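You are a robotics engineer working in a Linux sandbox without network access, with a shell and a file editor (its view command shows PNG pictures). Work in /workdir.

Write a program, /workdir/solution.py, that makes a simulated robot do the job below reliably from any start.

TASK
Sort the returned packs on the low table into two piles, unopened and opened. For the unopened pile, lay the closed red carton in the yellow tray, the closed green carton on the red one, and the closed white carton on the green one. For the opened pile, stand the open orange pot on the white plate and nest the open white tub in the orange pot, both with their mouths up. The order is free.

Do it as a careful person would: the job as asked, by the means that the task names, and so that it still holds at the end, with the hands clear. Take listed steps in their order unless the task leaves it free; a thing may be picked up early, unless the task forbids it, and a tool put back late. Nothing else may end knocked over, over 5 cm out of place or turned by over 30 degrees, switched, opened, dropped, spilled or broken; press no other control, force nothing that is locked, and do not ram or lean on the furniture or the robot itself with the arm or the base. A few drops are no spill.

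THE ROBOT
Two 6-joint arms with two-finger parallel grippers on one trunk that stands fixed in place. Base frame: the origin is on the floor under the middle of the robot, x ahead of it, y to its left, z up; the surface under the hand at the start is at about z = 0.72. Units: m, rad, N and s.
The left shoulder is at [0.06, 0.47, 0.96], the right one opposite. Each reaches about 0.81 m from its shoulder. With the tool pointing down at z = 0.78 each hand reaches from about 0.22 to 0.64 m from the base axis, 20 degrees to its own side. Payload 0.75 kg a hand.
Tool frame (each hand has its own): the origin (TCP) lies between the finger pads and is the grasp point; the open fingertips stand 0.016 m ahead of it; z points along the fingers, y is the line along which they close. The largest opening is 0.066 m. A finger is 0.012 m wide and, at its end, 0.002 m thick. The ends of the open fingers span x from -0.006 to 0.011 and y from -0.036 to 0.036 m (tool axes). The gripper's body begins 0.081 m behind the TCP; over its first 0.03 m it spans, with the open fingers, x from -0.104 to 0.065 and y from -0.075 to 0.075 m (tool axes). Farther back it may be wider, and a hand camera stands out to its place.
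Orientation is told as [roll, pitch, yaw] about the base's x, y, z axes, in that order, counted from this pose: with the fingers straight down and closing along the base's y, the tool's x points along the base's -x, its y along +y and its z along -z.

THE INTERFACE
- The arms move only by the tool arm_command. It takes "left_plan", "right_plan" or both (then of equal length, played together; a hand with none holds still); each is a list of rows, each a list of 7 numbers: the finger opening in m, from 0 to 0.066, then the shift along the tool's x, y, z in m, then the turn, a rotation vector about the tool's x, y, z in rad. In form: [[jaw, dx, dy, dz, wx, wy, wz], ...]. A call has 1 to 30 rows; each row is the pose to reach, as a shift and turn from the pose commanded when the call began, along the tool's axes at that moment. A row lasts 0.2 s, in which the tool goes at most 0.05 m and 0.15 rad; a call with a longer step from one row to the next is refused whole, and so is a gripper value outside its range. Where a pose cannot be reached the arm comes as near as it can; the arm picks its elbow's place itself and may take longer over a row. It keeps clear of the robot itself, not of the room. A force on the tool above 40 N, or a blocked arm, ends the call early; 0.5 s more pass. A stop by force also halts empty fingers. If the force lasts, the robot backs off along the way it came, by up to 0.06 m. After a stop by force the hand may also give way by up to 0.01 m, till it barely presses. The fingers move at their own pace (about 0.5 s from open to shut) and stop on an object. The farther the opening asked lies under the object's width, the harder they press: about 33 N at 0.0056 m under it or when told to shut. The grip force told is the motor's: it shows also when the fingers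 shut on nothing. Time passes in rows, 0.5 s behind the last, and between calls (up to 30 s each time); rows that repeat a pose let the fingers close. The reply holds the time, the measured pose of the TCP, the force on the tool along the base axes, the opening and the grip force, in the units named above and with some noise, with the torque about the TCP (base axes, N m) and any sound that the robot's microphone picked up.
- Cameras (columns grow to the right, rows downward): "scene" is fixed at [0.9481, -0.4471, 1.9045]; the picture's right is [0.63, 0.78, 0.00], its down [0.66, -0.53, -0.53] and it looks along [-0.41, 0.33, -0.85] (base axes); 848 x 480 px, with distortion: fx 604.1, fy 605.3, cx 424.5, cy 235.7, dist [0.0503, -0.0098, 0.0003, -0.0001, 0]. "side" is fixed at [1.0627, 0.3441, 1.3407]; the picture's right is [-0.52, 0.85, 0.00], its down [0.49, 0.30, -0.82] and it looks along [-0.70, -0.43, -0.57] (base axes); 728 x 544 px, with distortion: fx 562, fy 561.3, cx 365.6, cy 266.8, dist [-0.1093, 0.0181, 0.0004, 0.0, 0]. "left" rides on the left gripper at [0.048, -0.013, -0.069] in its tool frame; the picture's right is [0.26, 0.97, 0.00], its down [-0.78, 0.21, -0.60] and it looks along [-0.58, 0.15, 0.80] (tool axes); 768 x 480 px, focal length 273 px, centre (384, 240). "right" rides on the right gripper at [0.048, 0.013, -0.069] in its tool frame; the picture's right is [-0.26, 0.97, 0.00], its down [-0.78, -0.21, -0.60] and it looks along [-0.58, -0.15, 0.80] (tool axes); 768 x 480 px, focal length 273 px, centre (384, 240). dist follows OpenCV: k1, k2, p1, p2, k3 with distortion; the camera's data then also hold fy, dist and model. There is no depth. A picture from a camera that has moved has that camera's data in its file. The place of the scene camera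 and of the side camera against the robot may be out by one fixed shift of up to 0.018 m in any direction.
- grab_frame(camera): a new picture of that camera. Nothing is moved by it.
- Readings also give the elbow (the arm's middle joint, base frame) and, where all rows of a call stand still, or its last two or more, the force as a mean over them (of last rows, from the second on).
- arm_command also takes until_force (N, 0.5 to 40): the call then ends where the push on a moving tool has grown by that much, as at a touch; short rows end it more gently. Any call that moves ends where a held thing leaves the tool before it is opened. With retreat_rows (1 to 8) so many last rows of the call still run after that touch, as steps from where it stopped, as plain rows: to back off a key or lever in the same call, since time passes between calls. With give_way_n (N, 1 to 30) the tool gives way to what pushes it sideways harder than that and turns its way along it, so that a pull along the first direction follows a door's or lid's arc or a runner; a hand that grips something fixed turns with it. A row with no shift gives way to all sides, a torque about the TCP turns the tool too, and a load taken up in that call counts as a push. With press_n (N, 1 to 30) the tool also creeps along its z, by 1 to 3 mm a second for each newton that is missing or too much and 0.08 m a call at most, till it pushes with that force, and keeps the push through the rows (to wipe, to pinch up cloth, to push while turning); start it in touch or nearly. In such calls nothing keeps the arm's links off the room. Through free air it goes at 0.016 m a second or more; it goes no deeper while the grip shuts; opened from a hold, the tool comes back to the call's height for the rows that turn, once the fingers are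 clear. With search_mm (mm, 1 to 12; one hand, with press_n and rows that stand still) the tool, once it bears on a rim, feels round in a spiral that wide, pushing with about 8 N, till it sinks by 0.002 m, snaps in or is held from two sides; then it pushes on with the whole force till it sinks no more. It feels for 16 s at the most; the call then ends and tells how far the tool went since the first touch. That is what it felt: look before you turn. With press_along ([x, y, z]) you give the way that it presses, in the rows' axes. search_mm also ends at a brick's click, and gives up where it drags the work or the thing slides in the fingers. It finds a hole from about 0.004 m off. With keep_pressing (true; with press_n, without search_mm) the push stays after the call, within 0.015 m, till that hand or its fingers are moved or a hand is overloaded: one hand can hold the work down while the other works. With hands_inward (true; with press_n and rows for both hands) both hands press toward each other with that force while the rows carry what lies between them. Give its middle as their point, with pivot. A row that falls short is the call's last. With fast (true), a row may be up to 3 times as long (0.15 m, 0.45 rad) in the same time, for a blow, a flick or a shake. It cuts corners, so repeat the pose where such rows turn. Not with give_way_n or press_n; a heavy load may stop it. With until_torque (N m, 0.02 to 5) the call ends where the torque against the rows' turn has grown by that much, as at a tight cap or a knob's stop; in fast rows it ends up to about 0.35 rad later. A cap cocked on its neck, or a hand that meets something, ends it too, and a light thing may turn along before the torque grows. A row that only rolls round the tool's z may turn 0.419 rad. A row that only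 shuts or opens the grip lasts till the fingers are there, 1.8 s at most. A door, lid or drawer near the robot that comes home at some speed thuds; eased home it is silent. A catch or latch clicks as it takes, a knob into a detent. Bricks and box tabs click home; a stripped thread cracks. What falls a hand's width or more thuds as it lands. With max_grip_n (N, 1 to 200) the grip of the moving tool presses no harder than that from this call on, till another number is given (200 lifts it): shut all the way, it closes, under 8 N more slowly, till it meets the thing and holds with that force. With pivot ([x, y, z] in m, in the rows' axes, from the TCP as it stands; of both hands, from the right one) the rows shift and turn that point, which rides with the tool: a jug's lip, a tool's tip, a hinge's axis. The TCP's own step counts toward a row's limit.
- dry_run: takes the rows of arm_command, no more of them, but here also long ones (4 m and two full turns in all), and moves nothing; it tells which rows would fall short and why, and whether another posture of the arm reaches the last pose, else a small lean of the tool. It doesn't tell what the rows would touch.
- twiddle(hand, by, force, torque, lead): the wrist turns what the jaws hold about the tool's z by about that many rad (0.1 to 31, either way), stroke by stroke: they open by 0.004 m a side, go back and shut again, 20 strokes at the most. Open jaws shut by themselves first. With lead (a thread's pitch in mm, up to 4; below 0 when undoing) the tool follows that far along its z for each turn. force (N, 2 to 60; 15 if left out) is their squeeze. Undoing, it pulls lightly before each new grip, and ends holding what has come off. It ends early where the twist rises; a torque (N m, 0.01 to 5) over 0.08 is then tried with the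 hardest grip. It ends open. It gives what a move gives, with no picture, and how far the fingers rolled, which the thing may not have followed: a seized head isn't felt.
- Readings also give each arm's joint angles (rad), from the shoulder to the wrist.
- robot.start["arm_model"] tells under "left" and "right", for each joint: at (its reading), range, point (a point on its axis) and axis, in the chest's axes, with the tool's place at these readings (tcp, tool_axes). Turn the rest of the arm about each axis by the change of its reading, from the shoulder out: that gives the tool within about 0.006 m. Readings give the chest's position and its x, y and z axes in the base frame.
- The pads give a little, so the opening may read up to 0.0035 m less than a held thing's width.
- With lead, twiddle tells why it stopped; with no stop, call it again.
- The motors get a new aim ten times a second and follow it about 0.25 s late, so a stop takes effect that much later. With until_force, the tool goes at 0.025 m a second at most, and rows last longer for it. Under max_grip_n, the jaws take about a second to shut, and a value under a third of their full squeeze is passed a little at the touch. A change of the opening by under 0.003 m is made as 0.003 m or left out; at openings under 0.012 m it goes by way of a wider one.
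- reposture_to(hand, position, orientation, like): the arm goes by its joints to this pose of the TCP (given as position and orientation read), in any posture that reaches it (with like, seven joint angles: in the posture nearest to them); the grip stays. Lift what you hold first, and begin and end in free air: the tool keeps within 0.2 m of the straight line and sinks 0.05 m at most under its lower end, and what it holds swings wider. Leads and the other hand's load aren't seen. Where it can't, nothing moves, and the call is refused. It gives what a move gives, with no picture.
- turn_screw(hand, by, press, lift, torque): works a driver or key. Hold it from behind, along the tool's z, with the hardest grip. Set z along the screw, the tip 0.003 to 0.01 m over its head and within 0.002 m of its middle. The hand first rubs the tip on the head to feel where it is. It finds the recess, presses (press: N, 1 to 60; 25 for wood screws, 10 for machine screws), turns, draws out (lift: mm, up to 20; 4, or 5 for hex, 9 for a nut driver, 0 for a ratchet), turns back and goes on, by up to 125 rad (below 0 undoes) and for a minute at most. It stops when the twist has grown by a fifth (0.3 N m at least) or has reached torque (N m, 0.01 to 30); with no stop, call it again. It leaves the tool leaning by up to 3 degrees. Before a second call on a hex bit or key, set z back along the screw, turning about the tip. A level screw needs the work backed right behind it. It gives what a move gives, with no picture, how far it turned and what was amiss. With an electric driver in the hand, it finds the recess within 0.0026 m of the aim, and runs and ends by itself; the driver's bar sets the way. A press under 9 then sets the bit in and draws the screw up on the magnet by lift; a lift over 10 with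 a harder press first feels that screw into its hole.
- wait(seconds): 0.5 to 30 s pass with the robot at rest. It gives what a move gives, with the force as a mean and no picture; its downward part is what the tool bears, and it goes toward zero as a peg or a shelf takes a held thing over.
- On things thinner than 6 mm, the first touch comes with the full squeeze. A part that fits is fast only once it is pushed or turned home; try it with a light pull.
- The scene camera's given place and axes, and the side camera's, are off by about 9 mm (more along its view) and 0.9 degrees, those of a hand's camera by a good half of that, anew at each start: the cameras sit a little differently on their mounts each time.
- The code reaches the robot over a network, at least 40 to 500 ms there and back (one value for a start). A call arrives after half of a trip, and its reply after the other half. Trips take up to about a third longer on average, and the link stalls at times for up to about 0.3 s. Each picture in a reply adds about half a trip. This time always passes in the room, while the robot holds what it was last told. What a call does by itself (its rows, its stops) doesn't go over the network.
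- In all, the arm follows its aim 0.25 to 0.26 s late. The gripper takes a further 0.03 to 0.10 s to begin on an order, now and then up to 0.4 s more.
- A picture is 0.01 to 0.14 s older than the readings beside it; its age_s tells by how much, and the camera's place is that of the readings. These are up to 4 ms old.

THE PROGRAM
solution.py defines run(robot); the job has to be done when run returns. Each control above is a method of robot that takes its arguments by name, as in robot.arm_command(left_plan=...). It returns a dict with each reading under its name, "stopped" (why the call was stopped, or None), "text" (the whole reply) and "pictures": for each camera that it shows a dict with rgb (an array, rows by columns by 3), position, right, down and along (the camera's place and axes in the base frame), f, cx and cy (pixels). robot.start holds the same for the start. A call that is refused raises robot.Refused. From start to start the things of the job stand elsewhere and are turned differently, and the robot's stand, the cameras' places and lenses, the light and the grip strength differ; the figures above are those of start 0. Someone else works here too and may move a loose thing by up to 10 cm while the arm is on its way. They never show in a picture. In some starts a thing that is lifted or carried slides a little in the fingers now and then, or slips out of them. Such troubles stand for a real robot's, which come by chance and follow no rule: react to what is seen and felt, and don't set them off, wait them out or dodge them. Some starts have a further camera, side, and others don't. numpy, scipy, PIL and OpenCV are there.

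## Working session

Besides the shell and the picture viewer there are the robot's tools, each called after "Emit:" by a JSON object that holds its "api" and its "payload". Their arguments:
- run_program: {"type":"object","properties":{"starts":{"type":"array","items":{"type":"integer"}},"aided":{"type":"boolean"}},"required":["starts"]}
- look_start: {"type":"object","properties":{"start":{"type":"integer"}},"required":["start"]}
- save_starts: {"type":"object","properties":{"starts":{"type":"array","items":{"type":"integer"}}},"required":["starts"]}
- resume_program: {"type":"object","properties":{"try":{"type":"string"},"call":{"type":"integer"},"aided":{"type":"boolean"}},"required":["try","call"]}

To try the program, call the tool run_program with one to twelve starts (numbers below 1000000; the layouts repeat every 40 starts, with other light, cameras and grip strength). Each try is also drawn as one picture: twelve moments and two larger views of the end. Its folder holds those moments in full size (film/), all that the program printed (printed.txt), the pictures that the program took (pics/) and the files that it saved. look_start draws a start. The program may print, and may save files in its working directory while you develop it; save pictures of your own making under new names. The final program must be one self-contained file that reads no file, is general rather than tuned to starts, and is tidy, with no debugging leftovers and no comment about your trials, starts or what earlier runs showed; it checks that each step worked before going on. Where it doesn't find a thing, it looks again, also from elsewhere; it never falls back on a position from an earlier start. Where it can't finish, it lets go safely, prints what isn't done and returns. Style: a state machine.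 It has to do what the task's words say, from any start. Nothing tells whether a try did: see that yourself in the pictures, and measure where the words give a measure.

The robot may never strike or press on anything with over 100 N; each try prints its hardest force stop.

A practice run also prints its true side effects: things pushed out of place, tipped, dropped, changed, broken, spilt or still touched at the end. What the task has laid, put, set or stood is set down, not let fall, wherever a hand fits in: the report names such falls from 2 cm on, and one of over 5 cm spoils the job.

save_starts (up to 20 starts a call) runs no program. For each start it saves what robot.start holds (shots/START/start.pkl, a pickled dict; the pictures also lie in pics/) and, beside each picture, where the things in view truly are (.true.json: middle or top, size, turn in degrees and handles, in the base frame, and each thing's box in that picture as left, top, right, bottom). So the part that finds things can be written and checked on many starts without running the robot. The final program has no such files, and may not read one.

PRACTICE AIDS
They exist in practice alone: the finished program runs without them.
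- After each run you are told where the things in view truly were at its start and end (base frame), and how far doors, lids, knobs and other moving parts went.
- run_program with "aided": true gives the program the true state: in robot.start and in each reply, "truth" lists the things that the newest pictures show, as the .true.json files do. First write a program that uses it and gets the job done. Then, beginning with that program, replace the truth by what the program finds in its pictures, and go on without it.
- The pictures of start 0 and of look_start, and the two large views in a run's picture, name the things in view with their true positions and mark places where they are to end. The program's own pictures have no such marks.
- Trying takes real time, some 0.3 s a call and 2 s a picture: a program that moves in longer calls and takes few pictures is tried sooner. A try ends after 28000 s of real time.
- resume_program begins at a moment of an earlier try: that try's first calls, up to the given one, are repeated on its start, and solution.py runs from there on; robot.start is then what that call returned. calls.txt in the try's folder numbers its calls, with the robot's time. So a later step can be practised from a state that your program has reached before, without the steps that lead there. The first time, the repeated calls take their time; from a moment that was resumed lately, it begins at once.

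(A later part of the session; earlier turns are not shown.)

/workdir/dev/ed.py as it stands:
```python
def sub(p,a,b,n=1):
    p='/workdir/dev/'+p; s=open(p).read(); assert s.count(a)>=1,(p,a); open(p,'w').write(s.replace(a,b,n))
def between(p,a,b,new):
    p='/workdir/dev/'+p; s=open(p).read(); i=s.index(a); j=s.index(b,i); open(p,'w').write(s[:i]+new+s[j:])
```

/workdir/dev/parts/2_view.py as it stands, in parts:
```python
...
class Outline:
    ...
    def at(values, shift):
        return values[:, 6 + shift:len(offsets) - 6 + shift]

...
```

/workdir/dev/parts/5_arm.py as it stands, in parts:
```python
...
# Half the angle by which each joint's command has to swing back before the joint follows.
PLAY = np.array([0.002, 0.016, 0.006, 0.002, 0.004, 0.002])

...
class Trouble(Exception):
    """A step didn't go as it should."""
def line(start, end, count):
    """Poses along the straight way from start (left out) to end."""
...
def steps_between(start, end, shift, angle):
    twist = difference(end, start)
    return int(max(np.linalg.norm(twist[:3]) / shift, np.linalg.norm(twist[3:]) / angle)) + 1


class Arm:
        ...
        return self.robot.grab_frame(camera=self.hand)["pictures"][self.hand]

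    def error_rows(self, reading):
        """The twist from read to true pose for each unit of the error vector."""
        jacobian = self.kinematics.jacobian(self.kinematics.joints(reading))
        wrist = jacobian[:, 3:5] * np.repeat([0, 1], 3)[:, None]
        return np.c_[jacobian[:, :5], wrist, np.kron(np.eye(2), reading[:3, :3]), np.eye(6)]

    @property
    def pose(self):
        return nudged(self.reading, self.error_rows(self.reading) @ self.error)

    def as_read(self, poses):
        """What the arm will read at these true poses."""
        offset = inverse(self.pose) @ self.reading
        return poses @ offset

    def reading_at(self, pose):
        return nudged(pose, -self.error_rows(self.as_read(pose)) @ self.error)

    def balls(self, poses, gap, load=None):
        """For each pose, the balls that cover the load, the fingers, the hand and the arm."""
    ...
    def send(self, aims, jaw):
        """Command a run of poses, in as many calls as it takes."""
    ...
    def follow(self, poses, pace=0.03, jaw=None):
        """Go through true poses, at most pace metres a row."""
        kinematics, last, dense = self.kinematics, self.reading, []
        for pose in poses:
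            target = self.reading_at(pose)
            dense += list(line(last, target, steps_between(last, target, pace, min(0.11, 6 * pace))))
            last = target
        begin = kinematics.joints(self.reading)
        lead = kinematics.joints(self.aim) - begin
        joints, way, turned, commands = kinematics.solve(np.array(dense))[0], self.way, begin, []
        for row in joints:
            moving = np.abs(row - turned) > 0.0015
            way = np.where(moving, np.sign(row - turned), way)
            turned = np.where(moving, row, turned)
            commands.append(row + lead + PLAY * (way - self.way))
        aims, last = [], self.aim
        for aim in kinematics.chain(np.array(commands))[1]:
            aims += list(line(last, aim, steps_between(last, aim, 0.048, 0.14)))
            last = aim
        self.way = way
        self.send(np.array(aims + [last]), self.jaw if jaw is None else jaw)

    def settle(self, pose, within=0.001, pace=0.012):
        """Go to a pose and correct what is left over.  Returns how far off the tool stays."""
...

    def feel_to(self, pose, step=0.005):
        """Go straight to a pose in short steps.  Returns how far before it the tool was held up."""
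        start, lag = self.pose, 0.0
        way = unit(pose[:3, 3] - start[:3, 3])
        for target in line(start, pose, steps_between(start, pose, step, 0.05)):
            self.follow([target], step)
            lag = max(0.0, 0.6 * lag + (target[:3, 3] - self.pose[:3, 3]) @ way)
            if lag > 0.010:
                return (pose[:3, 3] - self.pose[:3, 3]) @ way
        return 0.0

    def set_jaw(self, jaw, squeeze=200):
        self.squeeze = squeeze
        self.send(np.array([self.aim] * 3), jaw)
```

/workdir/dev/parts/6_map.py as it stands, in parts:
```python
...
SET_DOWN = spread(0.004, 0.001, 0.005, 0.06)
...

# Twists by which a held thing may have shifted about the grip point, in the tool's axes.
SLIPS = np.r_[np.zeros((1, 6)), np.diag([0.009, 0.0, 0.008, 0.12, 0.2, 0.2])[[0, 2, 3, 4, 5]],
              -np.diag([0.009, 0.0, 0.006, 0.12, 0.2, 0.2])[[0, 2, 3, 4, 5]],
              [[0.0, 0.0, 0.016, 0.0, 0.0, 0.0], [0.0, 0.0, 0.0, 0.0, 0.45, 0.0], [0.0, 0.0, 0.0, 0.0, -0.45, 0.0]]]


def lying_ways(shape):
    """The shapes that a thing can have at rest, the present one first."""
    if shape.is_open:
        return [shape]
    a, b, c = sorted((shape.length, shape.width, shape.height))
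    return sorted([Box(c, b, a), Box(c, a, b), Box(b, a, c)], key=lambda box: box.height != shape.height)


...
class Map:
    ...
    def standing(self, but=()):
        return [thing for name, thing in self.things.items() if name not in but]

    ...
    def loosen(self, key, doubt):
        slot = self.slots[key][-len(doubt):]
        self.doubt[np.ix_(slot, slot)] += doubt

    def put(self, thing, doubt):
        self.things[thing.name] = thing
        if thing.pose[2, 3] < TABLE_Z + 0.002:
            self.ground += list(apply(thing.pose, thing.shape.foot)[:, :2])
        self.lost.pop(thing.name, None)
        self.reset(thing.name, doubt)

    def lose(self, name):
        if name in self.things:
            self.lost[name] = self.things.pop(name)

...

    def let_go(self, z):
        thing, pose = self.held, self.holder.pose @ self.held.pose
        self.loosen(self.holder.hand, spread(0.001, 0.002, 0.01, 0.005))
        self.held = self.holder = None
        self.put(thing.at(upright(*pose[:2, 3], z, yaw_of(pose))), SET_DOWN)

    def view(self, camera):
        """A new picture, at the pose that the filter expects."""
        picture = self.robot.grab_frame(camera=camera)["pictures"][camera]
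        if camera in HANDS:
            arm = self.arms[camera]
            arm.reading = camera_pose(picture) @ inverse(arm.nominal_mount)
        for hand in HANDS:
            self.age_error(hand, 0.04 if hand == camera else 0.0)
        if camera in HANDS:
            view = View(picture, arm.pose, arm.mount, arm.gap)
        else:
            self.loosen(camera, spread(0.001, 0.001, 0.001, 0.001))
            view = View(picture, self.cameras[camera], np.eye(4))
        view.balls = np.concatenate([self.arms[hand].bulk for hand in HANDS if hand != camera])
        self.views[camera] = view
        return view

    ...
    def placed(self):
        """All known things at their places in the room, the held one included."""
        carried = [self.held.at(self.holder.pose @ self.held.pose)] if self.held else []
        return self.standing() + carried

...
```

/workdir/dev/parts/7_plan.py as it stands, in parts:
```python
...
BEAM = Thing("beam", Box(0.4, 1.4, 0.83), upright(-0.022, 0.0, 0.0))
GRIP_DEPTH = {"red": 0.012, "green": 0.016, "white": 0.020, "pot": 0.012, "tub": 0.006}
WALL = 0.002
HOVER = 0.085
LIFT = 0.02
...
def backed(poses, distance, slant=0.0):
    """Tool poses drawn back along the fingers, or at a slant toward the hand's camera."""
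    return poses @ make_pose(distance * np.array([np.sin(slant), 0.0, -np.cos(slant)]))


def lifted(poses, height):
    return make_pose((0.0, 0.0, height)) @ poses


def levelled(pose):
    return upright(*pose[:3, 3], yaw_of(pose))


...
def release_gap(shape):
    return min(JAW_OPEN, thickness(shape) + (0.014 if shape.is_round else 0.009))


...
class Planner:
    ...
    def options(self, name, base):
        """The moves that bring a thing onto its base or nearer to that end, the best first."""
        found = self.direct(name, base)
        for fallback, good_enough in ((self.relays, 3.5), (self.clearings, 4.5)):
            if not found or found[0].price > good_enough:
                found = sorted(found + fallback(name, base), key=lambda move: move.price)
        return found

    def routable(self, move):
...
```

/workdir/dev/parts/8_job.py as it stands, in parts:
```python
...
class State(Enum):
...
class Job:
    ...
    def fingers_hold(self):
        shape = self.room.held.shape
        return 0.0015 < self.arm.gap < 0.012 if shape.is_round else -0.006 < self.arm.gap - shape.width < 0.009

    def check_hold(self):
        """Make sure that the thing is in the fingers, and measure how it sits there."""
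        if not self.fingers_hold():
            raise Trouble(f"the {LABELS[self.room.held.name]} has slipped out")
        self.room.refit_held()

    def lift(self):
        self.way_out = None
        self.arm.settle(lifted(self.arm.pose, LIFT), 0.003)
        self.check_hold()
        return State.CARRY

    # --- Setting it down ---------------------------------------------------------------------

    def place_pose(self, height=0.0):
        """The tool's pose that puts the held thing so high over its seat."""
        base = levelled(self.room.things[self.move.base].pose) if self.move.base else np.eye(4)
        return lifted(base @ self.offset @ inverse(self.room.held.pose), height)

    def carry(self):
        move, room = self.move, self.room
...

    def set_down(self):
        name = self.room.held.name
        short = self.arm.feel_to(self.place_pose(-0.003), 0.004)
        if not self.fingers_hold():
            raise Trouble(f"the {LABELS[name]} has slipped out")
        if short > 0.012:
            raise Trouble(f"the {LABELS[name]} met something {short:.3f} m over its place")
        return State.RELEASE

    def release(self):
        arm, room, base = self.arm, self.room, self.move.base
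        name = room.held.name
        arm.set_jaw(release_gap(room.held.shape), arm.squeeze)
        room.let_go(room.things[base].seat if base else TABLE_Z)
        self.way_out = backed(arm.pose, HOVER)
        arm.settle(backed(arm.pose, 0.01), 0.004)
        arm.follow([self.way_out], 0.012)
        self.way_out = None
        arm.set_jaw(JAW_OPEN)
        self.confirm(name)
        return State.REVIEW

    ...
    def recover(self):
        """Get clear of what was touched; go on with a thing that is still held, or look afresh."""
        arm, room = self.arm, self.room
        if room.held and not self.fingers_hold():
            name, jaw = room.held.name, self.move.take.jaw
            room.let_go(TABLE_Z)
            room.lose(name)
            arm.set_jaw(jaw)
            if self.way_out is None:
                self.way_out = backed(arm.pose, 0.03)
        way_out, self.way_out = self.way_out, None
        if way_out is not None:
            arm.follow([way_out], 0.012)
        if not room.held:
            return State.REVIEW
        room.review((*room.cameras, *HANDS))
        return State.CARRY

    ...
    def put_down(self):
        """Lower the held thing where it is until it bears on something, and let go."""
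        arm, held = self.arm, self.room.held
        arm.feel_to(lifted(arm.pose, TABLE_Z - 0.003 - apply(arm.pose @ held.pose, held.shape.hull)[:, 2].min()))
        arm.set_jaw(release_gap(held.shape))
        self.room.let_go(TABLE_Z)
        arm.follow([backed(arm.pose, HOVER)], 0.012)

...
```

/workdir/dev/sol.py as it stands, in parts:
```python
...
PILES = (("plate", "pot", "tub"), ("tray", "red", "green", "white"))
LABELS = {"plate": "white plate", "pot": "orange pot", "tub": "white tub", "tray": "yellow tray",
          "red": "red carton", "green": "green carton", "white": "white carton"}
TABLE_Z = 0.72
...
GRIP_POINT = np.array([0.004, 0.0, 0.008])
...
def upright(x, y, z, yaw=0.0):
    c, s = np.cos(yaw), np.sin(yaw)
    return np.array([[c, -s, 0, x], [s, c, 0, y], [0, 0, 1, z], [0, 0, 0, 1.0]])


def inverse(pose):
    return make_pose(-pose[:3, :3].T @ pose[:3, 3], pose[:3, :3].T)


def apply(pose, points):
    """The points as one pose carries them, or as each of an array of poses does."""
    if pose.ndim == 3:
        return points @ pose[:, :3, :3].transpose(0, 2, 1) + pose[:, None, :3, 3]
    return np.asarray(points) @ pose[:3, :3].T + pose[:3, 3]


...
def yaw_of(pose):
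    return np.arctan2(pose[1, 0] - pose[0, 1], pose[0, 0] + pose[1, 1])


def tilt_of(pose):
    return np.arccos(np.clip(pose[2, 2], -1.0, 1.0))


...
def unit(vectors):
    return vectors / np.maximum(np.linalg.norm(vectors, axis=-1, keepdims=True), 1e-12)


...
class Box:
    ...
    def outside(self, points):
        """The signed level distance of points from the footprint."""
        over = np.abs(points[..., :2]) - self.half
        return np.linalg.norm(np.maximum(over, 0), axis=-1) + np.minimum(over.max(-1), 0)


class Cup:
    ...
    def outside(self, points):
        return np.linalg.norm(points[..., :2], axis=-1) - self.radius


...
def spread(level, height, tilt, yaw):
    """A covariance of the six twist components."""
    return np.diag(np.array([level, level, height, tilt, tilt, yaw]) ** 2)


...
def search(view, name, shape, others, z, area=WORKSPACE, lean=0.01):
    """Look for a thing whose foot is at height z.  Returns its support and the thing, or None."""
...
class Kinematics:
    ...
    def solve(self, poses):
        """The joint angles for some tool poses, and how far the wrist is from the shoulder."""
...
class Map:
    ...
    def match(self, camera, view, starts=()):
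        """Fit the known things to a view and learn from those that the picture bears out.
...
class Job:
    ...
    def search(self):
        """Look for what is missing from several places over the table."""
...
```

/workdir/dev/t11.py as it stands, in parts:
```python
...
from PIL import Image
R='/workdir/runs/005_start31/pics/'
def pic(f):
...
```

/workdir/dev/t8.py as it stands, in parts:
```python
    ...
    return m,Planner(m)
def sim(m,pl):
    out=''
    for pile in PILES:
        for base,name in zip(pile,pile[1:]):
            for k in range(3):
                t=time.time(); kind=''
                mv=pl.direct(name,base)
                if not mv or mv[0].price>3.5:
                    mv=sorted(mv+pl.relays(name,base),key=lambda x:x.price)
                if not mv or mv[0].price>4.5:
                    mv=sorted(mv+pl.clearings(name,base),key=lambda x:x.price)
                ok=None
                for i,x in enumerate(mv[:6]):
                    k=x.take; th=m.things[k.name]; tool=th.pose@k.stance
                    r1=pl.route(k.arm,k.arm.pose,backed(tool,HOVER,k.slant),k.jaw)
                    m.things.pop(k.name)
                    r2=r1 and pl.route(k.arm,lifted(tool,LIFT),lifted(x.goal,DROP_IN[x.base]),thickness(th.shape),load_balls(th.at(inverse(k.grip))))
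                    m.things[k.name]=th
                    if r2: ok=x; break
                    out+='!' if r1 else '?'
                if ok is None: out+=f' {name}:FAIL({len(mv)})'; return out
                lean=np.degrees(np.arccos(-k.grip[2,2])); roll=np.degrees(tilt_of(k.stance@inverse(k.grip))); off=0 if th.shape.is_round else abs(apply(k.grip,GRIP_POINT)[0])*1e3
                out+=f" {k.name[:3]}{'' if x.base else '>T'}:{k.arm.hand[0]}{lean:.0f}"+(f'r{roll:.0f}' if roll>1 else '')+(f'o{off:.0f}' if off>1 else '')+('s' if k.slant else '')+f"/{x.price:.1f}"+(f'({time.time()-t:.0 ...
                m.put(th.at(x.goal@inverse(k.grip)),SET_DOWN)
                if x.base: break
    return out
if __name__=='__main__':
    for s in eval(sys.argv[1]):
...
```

View /tmp/a.jpg

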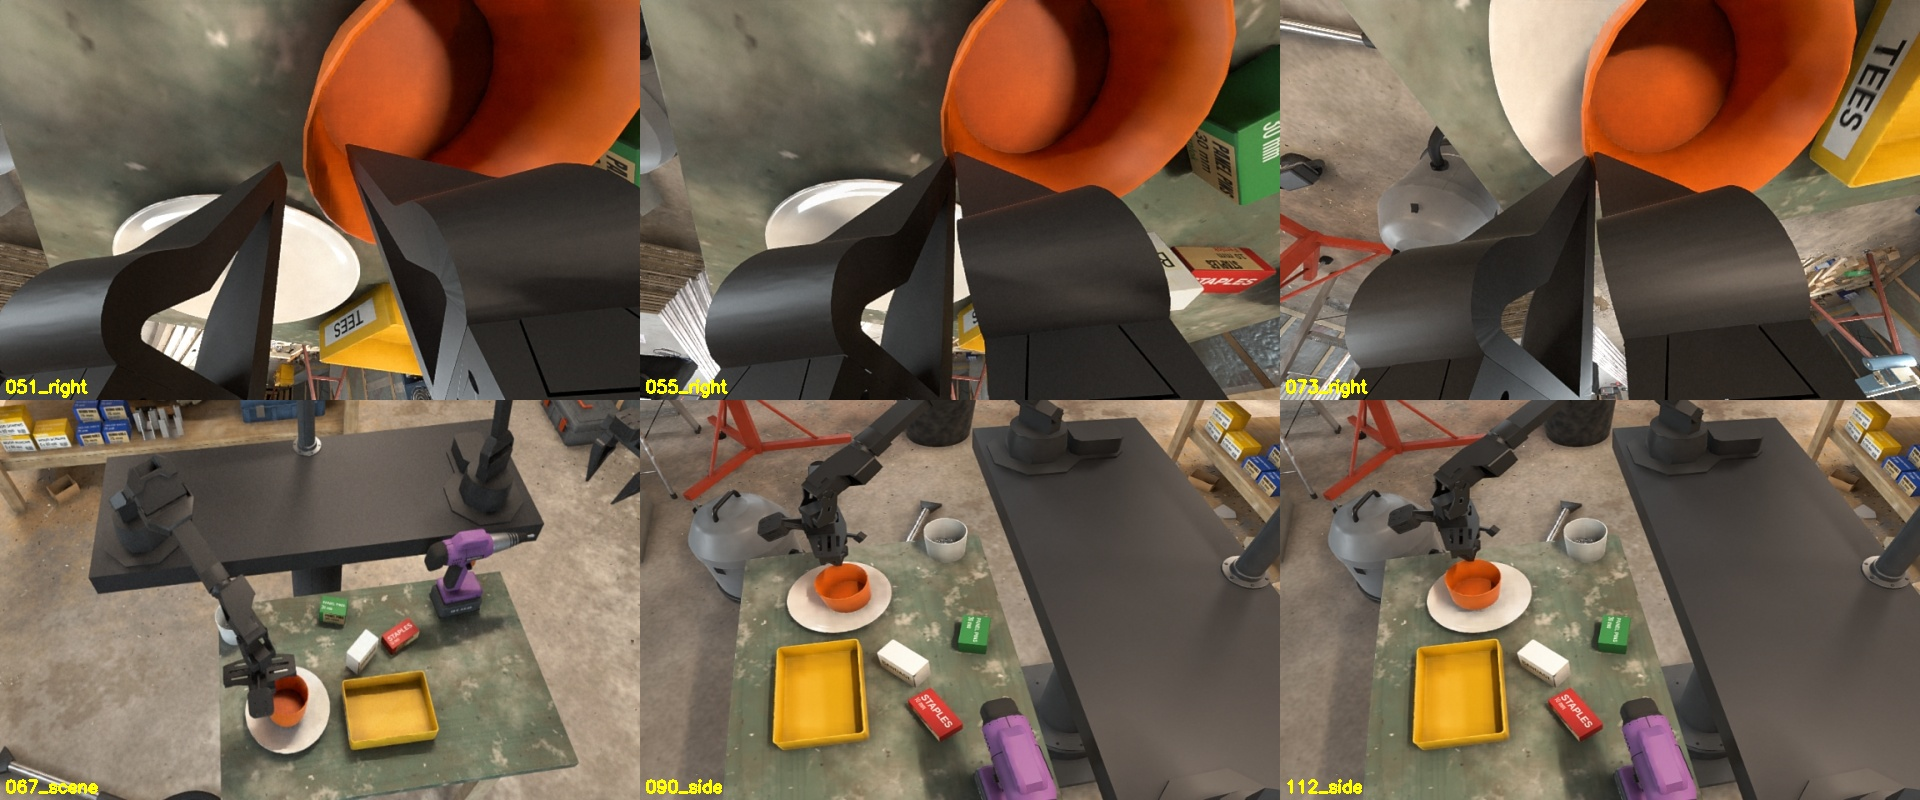

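```bash
cd /workdir/dev; export OMP_NUM_THREADS=1 OPENBLAS_NUM_THREADS=1; cat ed.py; cat > /tmp/e1.py <<'EOF'
import sys; sys.path.insert(0,'/workdir/dev')
from ed import *
between('parts/6_map.py','# Twists by which a held thing','def lying_ways','''# Twists by which a held thing may have shifted about the grip point, in the tool's axes.
SLIPS = np.array([np.zeros(6)] + [size * np.eye(6)[axis] for axis, sizes in (
    (0, (-0.009, 0.009)), (2, (-0.014, -0.007, 0.007, 0.014, 0.021)), (3, (-0.12, 0.12)),
    (4, (-0.45, -0.2, 0.2, 0.45)), (5, (-0.2, 0.2))) for size in sizes])


''')
sub('parts/7_plan.py','"pot": 0.012, "tub": 0.006}','"pot": 0.021, "tub": 0.008}')
between('parts/5_arm.py','    def feel_to','    def set_jaw','''    def feel_to(self, pose, step=0.005):
        """Go straight to a pose in short steps.  Returns how far before it the tool was held up.

        A tool that is held up stays where it is, but stops pressing.
        """
        kinematics, start, lag = self.kinematics, self.pose, 0.0
        heading = unit(pose[:3, 3] - start[:3, 3])
        for target in line(start, pose, steps_between(start, pose, step, 0.05)):
            if lag < 0.002:
                free_lead, free_way = self.lead, self.way
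            self.follow([target], step)
            lag = max(0.0, 0.6 * lag + (target[:3, 3] - self.pose[:3, 3]) @ heading)
            if lag > 0.010:
                eased = kinematics.pose(kinematics.joints(self.reading) + free_lead)
                self.send(line(self.aim, eased, 3), self.jaw)
                self.way = free_way
                return (pose[:3, 3] - self.pose[:3, 3]) @ heading
        return 0.0

''')
sub('parts/5_arm.py','''    def as_read(self, poses):''','''    @property
    def lead(self):
        """By how much each joint's command is ahead of its reading."""
        return self.kinematics.joints(self.aim) - self.kinematics.joints(self.reading)

    def as_read(self, poses):''')
sub('parts/5_arm.py','''        begin = kinematics.joints(self.reading)
        lead = kinematics.joints(self.aim) - begin
        joints, way, turned, commands = kinematics.solve(np.array(dense))[0], self.way, begin, []
        for row in joints:''','''        lead, way, turned, commands = self.lead, self.way, kinematics.joints(self.reading), []
        for row in kinematics.solve(np.array(dense))[0]:''')
sub('parts/5_arm.py','PLAY = np.array([0.002, 0.016, 0.006, 0.002, 0.004, 0.002])','PLAY = np.array([0.002, 0.017, 0.006, 0.002, 0.004, 0.002])')
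between('parts/6_map.py','    def let_go','    def view','''    def level_under(self, pose):
        """The height of what a thing would come to rest on."""
        return max([TABLE_Z] + [base.seat for base in self.standing() if base.seat < pose[2, 3] + 0.012
                                and base.shape.outside(apply(inverse(base.pose), pose[:3, 3])) < 0])

    @property
    def carried(self):
        """The held thing at its place in the room."""
        return self.held.at(self.holder.pose @ self.held.pose)

    def let_go(self):
        thing = self.carried
        self.loosen(self.holder.hand, spread(0.001, 0.002, 0.01, 0.005))
        self.held = self.holder = None
        self.put(thing.at(upright(*thing.pose[:2, 3], self.level_under(thing.pose), yaw_of(thing.pose))), SET_DOWN)

''')
sub('parts/6_map.py','''        carried = [self.held.at(self.holder.pose @ self.held.pose)] if self.held else []
        return self.standing() + carried''','''        return self.standing() + ([self.carried] if self.held else [])''')
between('parts/8_job.py','    def lift(self)','    # --- Setting it down','''    def lift(self):
        """Raise the thing a little.  If it has slid to the fingertips, put it back to take it anew."""
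        room, self.way_out = self.room, None
        stood = levelled(room.carried.pose)
        self.arm.settle(lifted(self.arm.pose, LIFT), 0.003)
        self.check_hold()
        if apply(inverse(room.held.pose), GRIP_POINT)[2] < room.held.shape.height:
            return State.CARRY
        self.move.base, self.offset, self.way_out = None, stood, self.arm.pose
        return State.SET_DOWN

''')
between('parts/8_job.py','    def set_down(self)','        self.way_out = backed(arm.pose, HOVER)','''    def set_down(self):
        """Lower the thing until it bears, and make sure that it is its seat that it bears on."""
        room = self.room
        short = self.arm.feel_to(self.place_pose(-0.003), 0.004)
        if short > 0.006 or not self.fingers_hold():
            self.check_hold()
            short = self.arm.pose[2, 3] - self.place_pose()[2, 3]
        if short > 0.010:
            raise Trouble(f"the {LABELS[room.held.name]} met something {short:.3f} m over its place")
        return State.RELEASE

    def release(self):
        arm, room = self.arm, self.room
        name = room.held.name
        arm.set_jaw(release_gap(room.held.shape), arm.squeeze)
        room.let_go()
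''')
sub('parts/8_job.py','''            room.let_go(TABLE_Z)
            room.lose(name)''','''            room.let_go()
            room.lose(name)''')
sub('parts/8_job.py','''        self.room.let_go(TABLE_Z)''','''        self.room.let_go()''')
EOF
python /tmp/e1.py; ./build.sh debug
python - <<'EOF'
import sys; sys.path.insert(0,'/workdir/dev')
from ed import *
between('t8.py','def sim(m,pl)',"if __name__",'''def sim(m,pl):
    out=''
    for pile in PILES:
        for base,name in zip(pile,pile[1:]):
            for k in range(3):
                t=time.time(); mv=pl.options(name,base); x=None
                for c in mv[:10]:
                    if pl.routable(c): x=c; break
                    out+='!'
                if x is None: out+=f' {name}:FAIL({len(mv)})'; return out
                k=x.take; th=m.things[k.name]
                lean=np.degrees(np.arccos(-k.grip[2,2])); roll=np.degrees(tilt_of(k.stance@inverse(k.grip))); off=0 if th.shape.is_round else abs(apply(k.grip,GRIP_POINT)[0])*1e3
                out+=f" {k.name[:3]}{'' if x.base else '>T'}:{k.arm.hand[0]}{lean:.0f}"+(f'r{roll:.0f}' if roll>1 else '')+(f'o{off:.0f}' if off>1 else '')+('s' if k.slant else '')+f"/{x.price:.1f}"+(f'({time.time()-t:.0f}s)' if time.time()-t>9 else '')
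                m.put(th.at(x.seat),SET_DOWN)
                if x.base: break
    return out
''')
EOF
(timeout 550 python t8.py "[0,3,4,5,9,15,1,2,6,7,8,10,11,12,13,14,16,18]" > /tmp/t8a.txt 2>&1 &); timeout 550 python t8.py "[17,19,28,29,30,32,20,21,22,23,24,25,26,27,31,33,34,35,36,37,38,39]" > /tmp/t8b.txt 2>&1; sleep 5; cat /tmp/t8a.txt /tmp/t8b.txt
```

```text
def sub(p,a,b,n=1):
    p='/workdir/dev/'+p; s=open(p).read(); assert s.count(a)>=1,(p,a); open(p,'w').write(s.replace(a,b,n))
def between(p,a,b,new):
    p='/workdir/dev/'+p; s=open(p).read(); i=s.index(a); j=s.index(b,i); open(p,'w').write(s[:i]+new+s[j:])
0  pot:r35/0.9 tub:r35/1.0 red>T:l15r7s/8.0(16s) red:l35/4.9(24s) gre:l40/1.1 whi:l40/1.3
3  pot:r30/0.7 tub:r35/0.9 red:l35/5.5(23s) gre:l30/1.5 whi:l35r7/1.9
4  pot:r30/0.7 tub:r35/0.9 red:l35o15/5.9(24s) gre:l40/1.9 whi:l35s/2.7
5  pot:r16/0.3 tub:r20/0.3 red:l20o31/9.3(18s) gre:l30/1.3 whi:l25/1.6
9  pot:r20/0.4 tub:r25/0.6 red:l25r7o15/3.5 gre:l30o12/1.4 whi:l35/0.9
15  pot:r30/0.7 tub:r30/0.8 red>T:l0/9.1(14s) red:l30o31/7.9(16s) gre:l35o12/1.9 whi:l40r7/2.3
1  pot:r16/0.2 tub:r20/0.4 red:l25/3.5 gre:l30/0.8 whi:l25r7/2.1
2  pot:l4/0.1 tub:l3/0.0 red:r10/0.3 gre:l40o12/3.1 whi:l45/2.0
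6  pot:r7/0.0 tub:r6/0.1 red:l20/2.2 gre:l25/0.5 whi:l25/1.0
7  pot:r25/0.5 tub:r30/0.7 red:l35/2.7 gre:l35/1.0 whi:l30s/3.2
8  pot:r25/0.6 tub:r30/0.7 red:l25/1.9 gre:l30/0.7 whi:l20/1.7
10  pot:r4/0.0 tub:r3/0.0 red>T:r10/4.0 red:r35/3.0 gre:r40/1.3 whi:r35r14o14/4.1
11  pot:r30/0.8 tub:r35/1.0 red>T:l20/5.2(13s) red:l30/3.6 gre:l35/1.0 whi>T:l5/2.1 whi:l35/1.0
12  pot:r20/0.3 tub:r25/0.5 red:l35r7/3.3 gre:l25o12/2.0 whi:l35/0.9
13  pot:r7/0.0 tub:r6/0.1 red>T:l15s/3.6 red:l25/1.9 gre:l30/0.8 whi:l30/1.7
14  pot:r30/0.8 tub:r35/0.9 red:l15/1.8 gre:l20/0.4 whi:l20/0.7
16  pot:r30/0.6 tub:r30/0.8 red:l35/3.8 gre:l30/1.4 whi:l35/1.1
18  pot:r7/0.1 tub:r10/0.2 red:l25/1.0 gre:l20r7o12/2.8 whi:l20/1.2
17  pot:l4/0.0 tub:l15/0.3 red:r25r11s/6.3 gre:l20/0.3 whi:l35/1.2
19  pot:r30/0.8 tub:r35/0.9 red:l35/6.2(18s) gre:l30s/3.0 whi:l40/1.3
28  pot:r20/0.4 tub:r25/0.5 red:l30o15/5.8(18s) gre:l35/1.8 whi:l40/1.3
29  pot:r25/0.6 tub:r30/0.7 red:l30r7o15/7.7(15s) gre>T:l0r7/3.8 gre:l40/1.3 whi>T:l5/2.6 whi:l40/1.2
30  pot:r20/0.4 tub:r25/0.6 red>T:l10/7.4(19s) red:l35o15/6.2(20s) gre:l30o12/1.8 whi>T:l10/2.6 whi:l40/1.1
32  pot:r25/0.6 tub:r30/0.8 red:l25r7/6.4(14s) gre:l35/1.0 whi:l25r7o14/3.3
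20  pot:l4/0.0 tub:l10/0.1 red:r30s/2.0 gre:r25/1.3 whi:r0/0.1
21  pot:r7/0.1 tub:r10/0.2 red>T:r10r14/4.6(13s) red:l30/1.4! gre:l20o12/2.8(9s) whi:l30r7/1.9
22  pot:r25/0.4 tub:r30/0.7 red>T:l10r7/7.3(15s) red:l40/3.5 gre:l35/1.1 whi:l35/1.0
23  pot:r20/0.4 tub:r25/0.6 red:l25o15/2.0 gre:l25/1.2 whi:l20/2.0
24  pot:r16/0.3 tub:r20/0.4 red:l30o15/3.3 gre:l30/1.9 whi:l30s/1.7
25  pot:r20/0.3 tub:r25/0.5 red:l35r14/4.6(18s) gre:l35r7/2.0 whi:l35/1.0
26  pot:r25/0.5 tub:r30/0.7 red:l20r14/5.2(20s) gre:l25/0.7 whi:l30/0.9
27  pot:r11/0.1 tub:r15/0.3 red>T:r5/3.9 red:l25o15/3.0 gre:l30/1.0 whi:l35/1.0
31  pot:r7/0.0 tub:r6/0.1 red:l15/1.0 gre:l20/0.5 whi:l20/0.4
33  pot:r30/0.8 tub:r35/0.9 red:l25r7o15/2.4 gre:l30/0.8 whi:l25/1.0
34  pot:r30/0.7 tub:r35/0.9 red:l35o15s/5.0(21s) gre:l40s/2.0 whi:l45/1.4
35  pot:r20/0.4 tub:r25/0.6 red:l25o15/3.1 gre:l25/1.5 whi:l35/1.2
36  pot:r25/0.6 tub:r30/0.8 red:l15/1.5 gre:l15/0.6 whi:l25/0.7
37  pot:r30/0.6 tub:r30/0.8 red:l35/2.4 gre:l25/1.7 whi:l35/1.3
38  pot:r7/0.1 tub:l30/0.7 red:r15/0.8 gre:r25o12/4.2 whi:r15/0.9
39  pot:r25/0.7 tub:r30/0.8 red:l25o15/2.5 gre:l35/1.1 whi:l25r7/2.4
```

```bash
cd /workdir/dev; cat > lg.py <<'EOF'
# lg.py RUNPREFIX [full] : compact view of logs
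import sys,glob,re
for d in sorted(glob.glob('/workdir/runs/'+sys.argv[1]+'*')):
    print('==',d.split('/')[-1]); L=open(d+'/log.txt').read().split('\n'); line=''
    for l in L:
        m=re.match(r'\[ *(\d+) (\d+)s\] +(.*)',l)
        if not m: 
            if l.strip(): print(l[:200])
            continue
        n,t,b=m.groups()
        if b.startswith('MOVE'): print(line); line=f'[{n}] '+re.sub(r' +',' ',b.split(' jaw')[0])[5:]+' p'+b.split('price ')[1]+' |'
        elif b.startswith('TROUBLE'): line+=f' !![{n}]'+b[16:110]
        elif b.startswith('LOSE'): line+=f' {b}'
        elif b.startswith('find') and int(n)>20: line+=' '+re.sub(r'array| +',' ',b)[:60]
        elif b.startswith('held'):
            v=[float(x) for x in re.search(r'\[(.*)\]',b).group(1).split()]; line+=f" h{b[5:9]}({v[0]:.0f},{v[1]:.0f},{v[2]:.0f};{max(map(abs,v[3:])):.0f})"
        elif b.startswith('feel'): line+=' f'+b.split()[2]
        elif b.startswith('jaw 0.000'): line+=' g'+b.split()[3][3:]
        elif b.startswith('REPLY'): line+=' REPLY'
    print(line); print(L[-2][:60], [l for l in L if 'real' in l][-1][:40])
EOF
```

```text
(no output)
```

Emit:
{"api": "run_program", "payload": {"starts": [31,0,17,8], "aided": true}}

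```text
start 31: the program ran to its end; ended at 522 s after 316 calls; force stops 0; side effects: none; picture: runs/006_start31/film.png
truly, at the start (base frame, m): staples box middle [0.382, 0.169, 0.735], turned 116.0 degrees; tees tray top [0.56, 0.097, 0.723], turned -1.0 degrees; panel pins box middle [0.288, 0.009, 0.74], turned 72.0 degrees; bandage box middle [0.418, 0.061, 0.75], turned -48.0 degrees; screw pot middle [0.34, -0.118, 0.75], turned 94.0 degrees; side plate top [0.522, -0.137, 0.726], turned 5.0 degrees; screw tub middle [0.298, -0.253, 0.755], turned -118.0 degrees; screw pot top [0.34, -0.118, 0.724], turned 94.0 degrees; screw gun middle [0.299, 0.35, 0.877], turned 95.0 degrees; screw gun direction switch middle [0.307, 0.331, 0.894], slid to 0.0 (shut 0.0, open 0.012); screw gun trigger middle [0.299, 0.35, 0.883], slid to -0.0 (shut 0.0, open 0.006); side plate middle [0.522, -0.137, 0.73], turned 5.0 degrees; battery pack middle [0.3, 0.34, 0.749], turned 95.0 degrees; screw gun chuck middle [0.287, 0.487, 0.93], turned to 0.0 degrees (shut 0.0, open 360.0); tees tray middle [0.56, 0.097, 0.742], turned -1.0 degrees
truly, at the end (base frame, m): staples box middle [0.564, 0.113, 0.739], turned -3.0 degrees; tees tray top [0.56, 0.097, 0.723], turned -1.0 degrees; panel pins box middle [0.565, 0.114, 0.774], turned 161.0 degrees; bandage box middle [0.561, 0.113, 0.824], turned -20.0 degrees; screw pot middle [0.525, -0.134, 0.756], turned 54.0 degrees; side plate top [0.522, -0.137, 0.726], turned 5.0 degrees; screw tub middle [0.526, -0.133, 0.765], turned -78.0 degrees; screw pot top [0.525, -0.134, 0.73], turned 54.0 degrees; screw gun chuck middle [0.287, 0.487, 0.93], turned to 0.0 degrees (shut 0.0, open 360.0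); screw gun trigger middle [0.299, 0.35, 0.883], slid to -0.0 (shut 0.0, open 0.006); screw gun direction switch middle [0.307, 0.331, 0.894], slid to 0.0 (shut 0.0, open 0.012); screw gun middle [0.299, 0.35, 0.877], turned 95.0 degrees; battery pack middle [0.3, 0.34, 0.749], turned 95.0 degrees
truly, parts that move: screw gun direction switch slides from 0 (shut) to 12 (open) mm: 0 at the start, 0 to 0 on the way, 0 at the end; screw gun trigger slides from 0 (shut) to 6 (open) mm: -0 at the start, -0 to -0 on the way, -0 at the end; screw gun chuck turns from 0 (shut) to 360 (open) degrees: 0 at the start, 0 to 0 on the way, 0 at the end
Both piles stand.

start 0: the program ran to its end; ended at 580 s after 412 calls; force stops 0; side effects: none; picture: runs/006_start0/film.png
truly, at the start (base frame, m): staples box middle [0.325, 0.162, 0.735], turned -148.0 degrees; tees tray top [0.674, 0.131, 0.723], turned -172.0 degrees; panel pins box middle [0.443, -0.054, 0.74], turned 154.0 degrees; bandage box middle [0.499, 0.114, 0.75], turned -112.0 degrees; screw pot middle [0.316, -0.105, 0.75], turned 170.0 degrees; side plate top [0.666, -0.156, 0.726], turned 14.0 degrees; screw tub middle [0.46, -0.195, 0.755], turned -34.0 degrees; screw pot top [0.316, -0.105, 0.724], turned 170.0 degrees; screw gun middle [0.349, 0.3, 0.877], turned 95.0 degrees; screw gun direction switch middle [0.357, 0.281, 0.894], slid to 0.0 (shut 0.0, open 0.012); screw gun trigger middle [0.349, 0.3, 0.883], slid to -0.0 (shut 0.0, open 0.006); screw gun chuck middle [0.337, 0.437, 0.93], turned to 0.0 degrees (shut 0.0, open 360.0); battery pack middle [0.35, 0.29, 0.749], turned 95.0 degrees; side plate middle [0.666, -0.156, 0.73], turned 14.0 degrees
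truly, at the end (base frame, m): staples box middle [0.665, 0.165, 0.739], turned 152.0 degrees; tees tray top [0.674, 0.132, 0.723], turned -172.0 degrees; panel pins box middle [0.664, 0.167, 0.774], turned 151.0 degrees; bandage box middle [0.664, 0.167, 0.824], turned -28.0 degrees; screw pot middle [0.665, -0.152, 0.756], turned -118.0 degrees; side plate top [0.666, -0.156, 0.726], turned 14.0 degrees; screw tub middle [0.664, -0.151, 0.765], turned -108.0 degrees; screw pot top [0.665, -0.152, 0.73], turned -118.0 degrees; screw gun chuck middle [0.336, 0.433, 0.93], turned to 0.0 degrees (shut 0.0, open 360.0); screw gun direction switch middle [0.357, 0.277, 0.894], slid to 0.0 (shut 0.0, open 0.012); screw gun trigger middle [0.349, 0.297, 0.883], slid to -0.0 (shut 0.0, open 0.006); screw gun middle [0.349, 0.296, 0.877], turned 96.0 degrees; battery pack middle [0.35, 0.286, 0.749], turned 96.0 degrees
truly, parts that move: screw gun direction switch slides from 0 (shut) to 12 (open) mm: 0 at the start, 0 to 0 on the way, 0 at the end; screw gun trigger slides from 0 (shut) to 6 (open) mm: -0 at the start, -0 to -0 on the way, -0 at the end; screw gun chuck turns from 0 (shut) to 360 (open) degrees: 0 at the start, 0 to 0 on the way, 0 at the end
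Both piles stand.

start 17: the program ran to its end; ended at 437 s after 338 calls; force stops 2, the hardest at 40 N; side effects: none; picture: runs/006_start17/film.png
truly, at the start (base frame, m): staples box middle [0.627, -0.163, 0.735], turned 122.0 degrees; tees tray top [0.345, -0.069, 0.723], turned -166.0 degrees; panel pins box middle [0.566, 0.14, 0.74], turned 148.0 degrees; bandage box middle [0.533, -0.009, 0.75], turned -15.0 degrees; screw pot middle [0.531, 0.262, 0.75], turned -177.0 degrees; side plate top [0.308, 0.224, 0.726], turned -178.0 degrees; screw tub middle [0.658, 0.299, 0.755], turned -119.0 degrees; screw pot top [0.531, 0.262, 0.724], turned -177.0 degrees; tees tray middle [0.345, -0.069, 0.742], turned -166.0 degrees; side plate middle [0.308, 0.224, 0.73], turned -178.0 degrees; screw gun direction switch middle [0.643, -0.281, 0.894], slid to 0.0 (shut 0.0, open 0.012); screw gun middle [0.651, -0.3, 0.877], turned -85.0 degrees; screw gun trigger middle [0.651, -0.3, 0.883], slid to -0.0 (shut 0.0, open 0.006)
truly, at the end (base frame, m): staples box middle [0.341, -0.07, 0.739], turned -82.0 degrees; tees tray top [0.345, -0.069, 0.723], turned -166.0 degrees; panel pins box middle [0.343, -0.07, 0.774], turned 98.0 degrees; bandage box middle [0.346, -0.071, 0.824], turned -97.0 degrees; screw pot middle [0.306, 0.226, 0.756], turned 151.0 degrees; side plate top [0.308, 0.224, 0.726], turned -178.0 degrees; screw tub middle [0.306, 0.226, 0.765], turned -43.0 degrees; screw pot top [0.306, 0.226, 0.73], turned 151.0 degrees; screw gun chuck middle [0.663, -0.437, 0.93], turned to 0.0 degrees (shut 0.0, open 360.0); screw gun direction switch middle [0.643, -0.281, 0.894], slid to 0.0 (shut 0.0, open 0.012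); screw gun middle [0.651, -0.3, 0.877], turned -85.0 degrees; screw gun trigger middle [0.651, -0.3, 0.883], slid to -0.0 (shut 0.0, open 0.006); side plate middle [0.308, 0.224, 0.73], turned -178.0 degrees
truly, parts that move: screw gun direction switch slides from 0 (shut) to 12 (open) mm: 0 at the start, 0 to 0 on the way, 0 at the end; screw gun trigger slides from 0 (shut) to 6 (open) mm: -0 at the start, -0 to -0 on the way, -0 at the end; screw gun chuck turns from 0 (shut) to 360 (open) degrees: 0 at the start, 0 to 0 on the way, 0 at the end
LIFT: the right arm stopped: stopped in row 3 (right hand): the force on the tool passed its limit at 40 N (the readings are from after the stop); the commanded pose is now the measured one
CARRY: the right arm stopped: stopped in row 25 (right hand): the force on the tool passed its limit at 40 N (the readings are from after the stop); the commanded pose is now the measured one
Both piles stand.

start 8: the program ran to its end; ended at 410 s after 309 calls; force stops 0; side effects: none; picture: runs/006_start8/film.png
truly, at the start (base frame, m): staples box middle [0.324, 0.128, 0.735], turned 96.0 degrees; tees tray top [0.668, 0.19, 0.723], turned -118.0 degrees; panel pins box middle [0.329, 0.009, 0.74], turned -7.0 degrees; bandage box middle [0.434, 0.091, 0.75], turned -84.0 degrees; screw pot middle [0.357, -0.094, 0.75], turned -92.0 degrees; side plate top [0.628, -0.134, 0.726], turned 60.0 degrees; screw tub middle [0.345, -0.234, 0.755], turned -152.0 degrees; screw pot top [0.357, -0.094, 0.724], turned -92.0 degrees; screw gun middle [0.349, 0.35, 0.877], turned 95.0 degrees; screw gun direction switch middle [0.357, 0.331, 0.894], slid to 0.0 (shut 0.0, open 0.012); screw gun trigger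 middle [0.349, 0.35, 0.883], slid to -0.0 (shut 0.0, open 0.006); screw gun chuck middle [0.337, 0.487, 0.93], turned to 0.0 degrees (shut 0.0, open 360.0); battery pack middle [0.35, 0.34, 0.749], turned 95.0 degrees; side plate middle [0.628, -0.134, 0.73], turned 60.0 degrees
truly, at the end (base frame, m): staples box middle [0.641, 0.207, 0.739], turned -29.0 degrees; tees tray top [0.668, 0.19, 0.723], turned -118.0 degrees; panel pins box middle [0.642, 0.206, 0.774], turned -29.0 degrees; bandage box middle [0.643, 0.206, 0.824], turned -27.0 degrees; screw pot middle [0.627, -0.128, 0.756], turned -25.0 degrees; side plate top [0.628, -0.134, 0.726], turned 60.0 degrees; screw tub middle [0.628, -0.129, 0.765], turned 75.0 degrees; screw pot top [0.627, -0.128, 0.73], turned -25.0 degrees; screw gun chuck middle [0.337, 0.487, 0.93], turned to 0.0 degrees (shut 0.0, open 360.0); screw gun direction switch middle [0.357, 0.331, 0.894], slid to 0.0 (shut 0.0, open 0.012); screw gun middle [0.349, 0.35, 0.877], turned 95.0 degrees; screw gun trigger middle [0.349, 0.35, 0.883], slid to -0.0 (shut 0.0, open 0.006); battery pack middle [0.35, 0.34, 0.749], turned 95.0 degrees
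truly, parts that move: screw gun direction switch slides from 0 (shut) to 12 (open) mm: 0 at the start, 0 to 0 on the way, 0 at the end; screw gun trigger slides from 0 (shut) to 6 (open) mm: -0 at the start, -0 to -0 on the way, -0 at the end; screw gun chuck turns from 0 (shut) to 360 (open) degrees: 0 at the start, 0 to 0 on the way, 0 at the end
Both piles stand.
```

```bash
cd /workdir/dev; export OMP_NUM_THREADS=1 OPENBLAS_NUM_THREADS=1; python lg.py 006
```

```text
== 006_start0

[22] pot->plate right lean 35 skew 0 at [12.1 45.3 39. ] p0.8/1.0 | f0.0 g035 h0.88(3,-2,4;6) h0.92(2,-0,5;12) h0.91(3,-1,4;13) f0.0
[72] tub->pot right lean 35 skew 0 at [-29.9 -29.9 62. ] p0.6/1.1 | f0.0 g044 h0.99(0,2,4;1) h0.97(-0,2,5;1) h0.91(-0,2,4;1) f0.0
[139] red->None left lean 15 skew 7 at [ 0. 0. 18.] p2.2/7.6 | f0.0 g455 h0.94(2,-1,18;4) f0.0
[174] red->None left lean 15 skew 7 at [ 0. 0. 18.] p2.4/7.7 | f0.0 g455 h0.97(2,-1,1;4) h0.98(2,-0,3;2) h0.98(2,-0,3;2) f0.0
[226] red->tray left lean 30 skew 0 at [ 0. 0. 18.] p0.6/4.2 | f0.0 g444 h0.88(0,-0,1;1) h0.90(-0,-0,1;0) h0.91(-0,-0,1;0) f0.0
[286] green->red left lean 35 skew 0 at [ 0. 0. 24.] p0.7/0.9 | f0.0 g492 h0.88(-1,0,-2;1) h0.83(-1,1,-2;1) h0.82(-1,1,-2;1) h0.80(-1,1,-2;1) f0.0
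[351] white->green left lean 35 skew 0 at [ 0. 0. 40.] p0.8/1.0 | f0.0 g384 h0.83(1,1,-0;1) h0.83(2,1,-0;1) h0.80(1,1,-0;0) h0.84(0,1,0;1) f0.0
[412 577s] FINISH (real 921) err [-1.3 -0.9  0.8  1.   1.8   [412 577s] FINISH (real 921) err [-1.3 -
== 006_start17

[22] pot->plate left lean 4 skew 0 at [ 0. 46.9 39. ] p0.0/0.0 | f0.0 g020 h0.94(-1,-2,1;2) h0.91(-1,-1,9;5) h0.93(-1,-1,9;5) h0.92(-1,-1,9;5) f0.0
[81] tub->pot left lean 15 skew 0 at [-29.9 29.9 62. ] p0.3/0.3 | f0.0 g036 h0.98(1,-0,4;0) h0.86(1,1,5;1) h0.92(2,0,4;1) h0.93(2,0,5;1) f0.0
[151] red->tray right lean 25 skew 21 at [ 0. 0. 18.] p5.4/6.0 | f0.0 g480 REPLY !![175]'the right arm stopped: stopped in row 3 (right hand): the force on the tool passed its limit  REPLY !![181]'the right arm stopped: stopped in row 25 (right hand): the force on the tool passed its limit h0.98(5,1,7;3) h0.97(5,1,7;3) f0.0
[222] green->red left lean 25 skew 0 at [ 0. 0. 24.] p0.3/0.4 | f0.0 g493 h0.92(-2,0,0;1) h0.93(-2,0,1;1) h0.96(-2,0,0;1) f0.0
[277] white->green left lean 40 skew 0 at [ 0. -0. 40.] p1.3/1.4 | f0.0 g386 h0.92(-1,1,-1;1) h0.84(-1,1,-1;1) h0.86(-4,1,8;7) h0.87(-4,1,8;7) f0.0
[338 435s] FINISH (real 697) err [ 1.3 -2.6  2.7 -4.  -1.2   [338 435s] FINISH (real 697) err [ 1.3 -
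== 006_start31

[22] pot->plate right lean 7 skew 0 at [ 33.2 -33.2 39. ] p0.0/0.0 | f0.0 g018 h0.96(-3,1,1;1) h0.92(-3,1,1;1) h0.90(-2,1,-1;1) h0.87(-2,1,-0;2) f0.0
[84] tub->pot right lean 6 skew 0 at [-29.9 29.9 62. ] p0.0/0.1 | f0.0 g027 h0.83(-1,-4,1;1) h0.87(-2,-3,6;1) h0.91(-3,-2,6;2) f0.0
[145] red->tray left lean 15 skew 0 at [ 0. 0. 18.] p0.1/0.9 | f0.0 g442 h0.99(0,0,0;1) h0.96(0,0,0;1) h0.91(-0,-0,0;1) f0.0
[205] green->red left lean 25 skew 0 at [ 0. 0. 24.] p0.4/0.6 | f0.0 g493 h0.82(-0,0,-1;1) h0.86(-0,0,-1;1) h0.86(-0,0,-1;1) f0.0
[258] white->green left lean 25 skew 0 at [ 0. 0. 40.] p0.3/0.5 | f0.0 g385 h0.79(0,1,1;1) h0.69(0,1,1;1) h0.62(0,1,2;5) h0.55(-0,1,1;5) f0.0
[316 517s] FINISH (real 775) err [ 1.4 -1.8  1.8 -2.2 -1.6 - [316 517s] FINISH (real 775) err [ 1.4 -
== 006_start8

[22] pot->plate right lean 25 skew 0 at [-40.6 -23.5 39. ] p0.3/0.6 | f0.0 g034 h0.97(6,-4,1;4) h0.98(5,-4,0;3) h0.98(6,-4,-0;3) f0.0
[77] tub->pot right lean 30 skew 0 at [ 10.9 -40.8 62. ] p0.4/0.7 | f0.0 g043 h0.94(-2,1,1;0) h0.89(-1,1,1;0) h0.87(-1,1,1;0) f0.0
[144] red->tray left lean 25 skew 0 at [ 0. 0. 18.] p1.1/1.9 | f0.0 g444 h0.98(1,0,-1;1) h0.90(1,-0,-1;1) h0.90(1,-0,-1;1) f0.0
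[205] green->red left lean 25 skew 0 at [ 0. 0. 24.] p0.4/0.5 | f0.0 g493 h0.84(-1,0,-0;1) h0.88(-1,0,-0;1) h0.88(-1,0,-0;1) f0.0
[260] white->green left lean 20 skew 0 at [ 0. -0. 40.] p0.8/1.4 | f0.0 g385 h0.75(0,0,0;2) h0.65(0,0,0;2) h0.64(0,0,-0;2) f0.0
[309 408s] FINISH (real 635) err [ 1.2 -2.3  1.2 -0.4 -0.3 - [309 408s] FINISH (real 635) err [ 1.2 -
```

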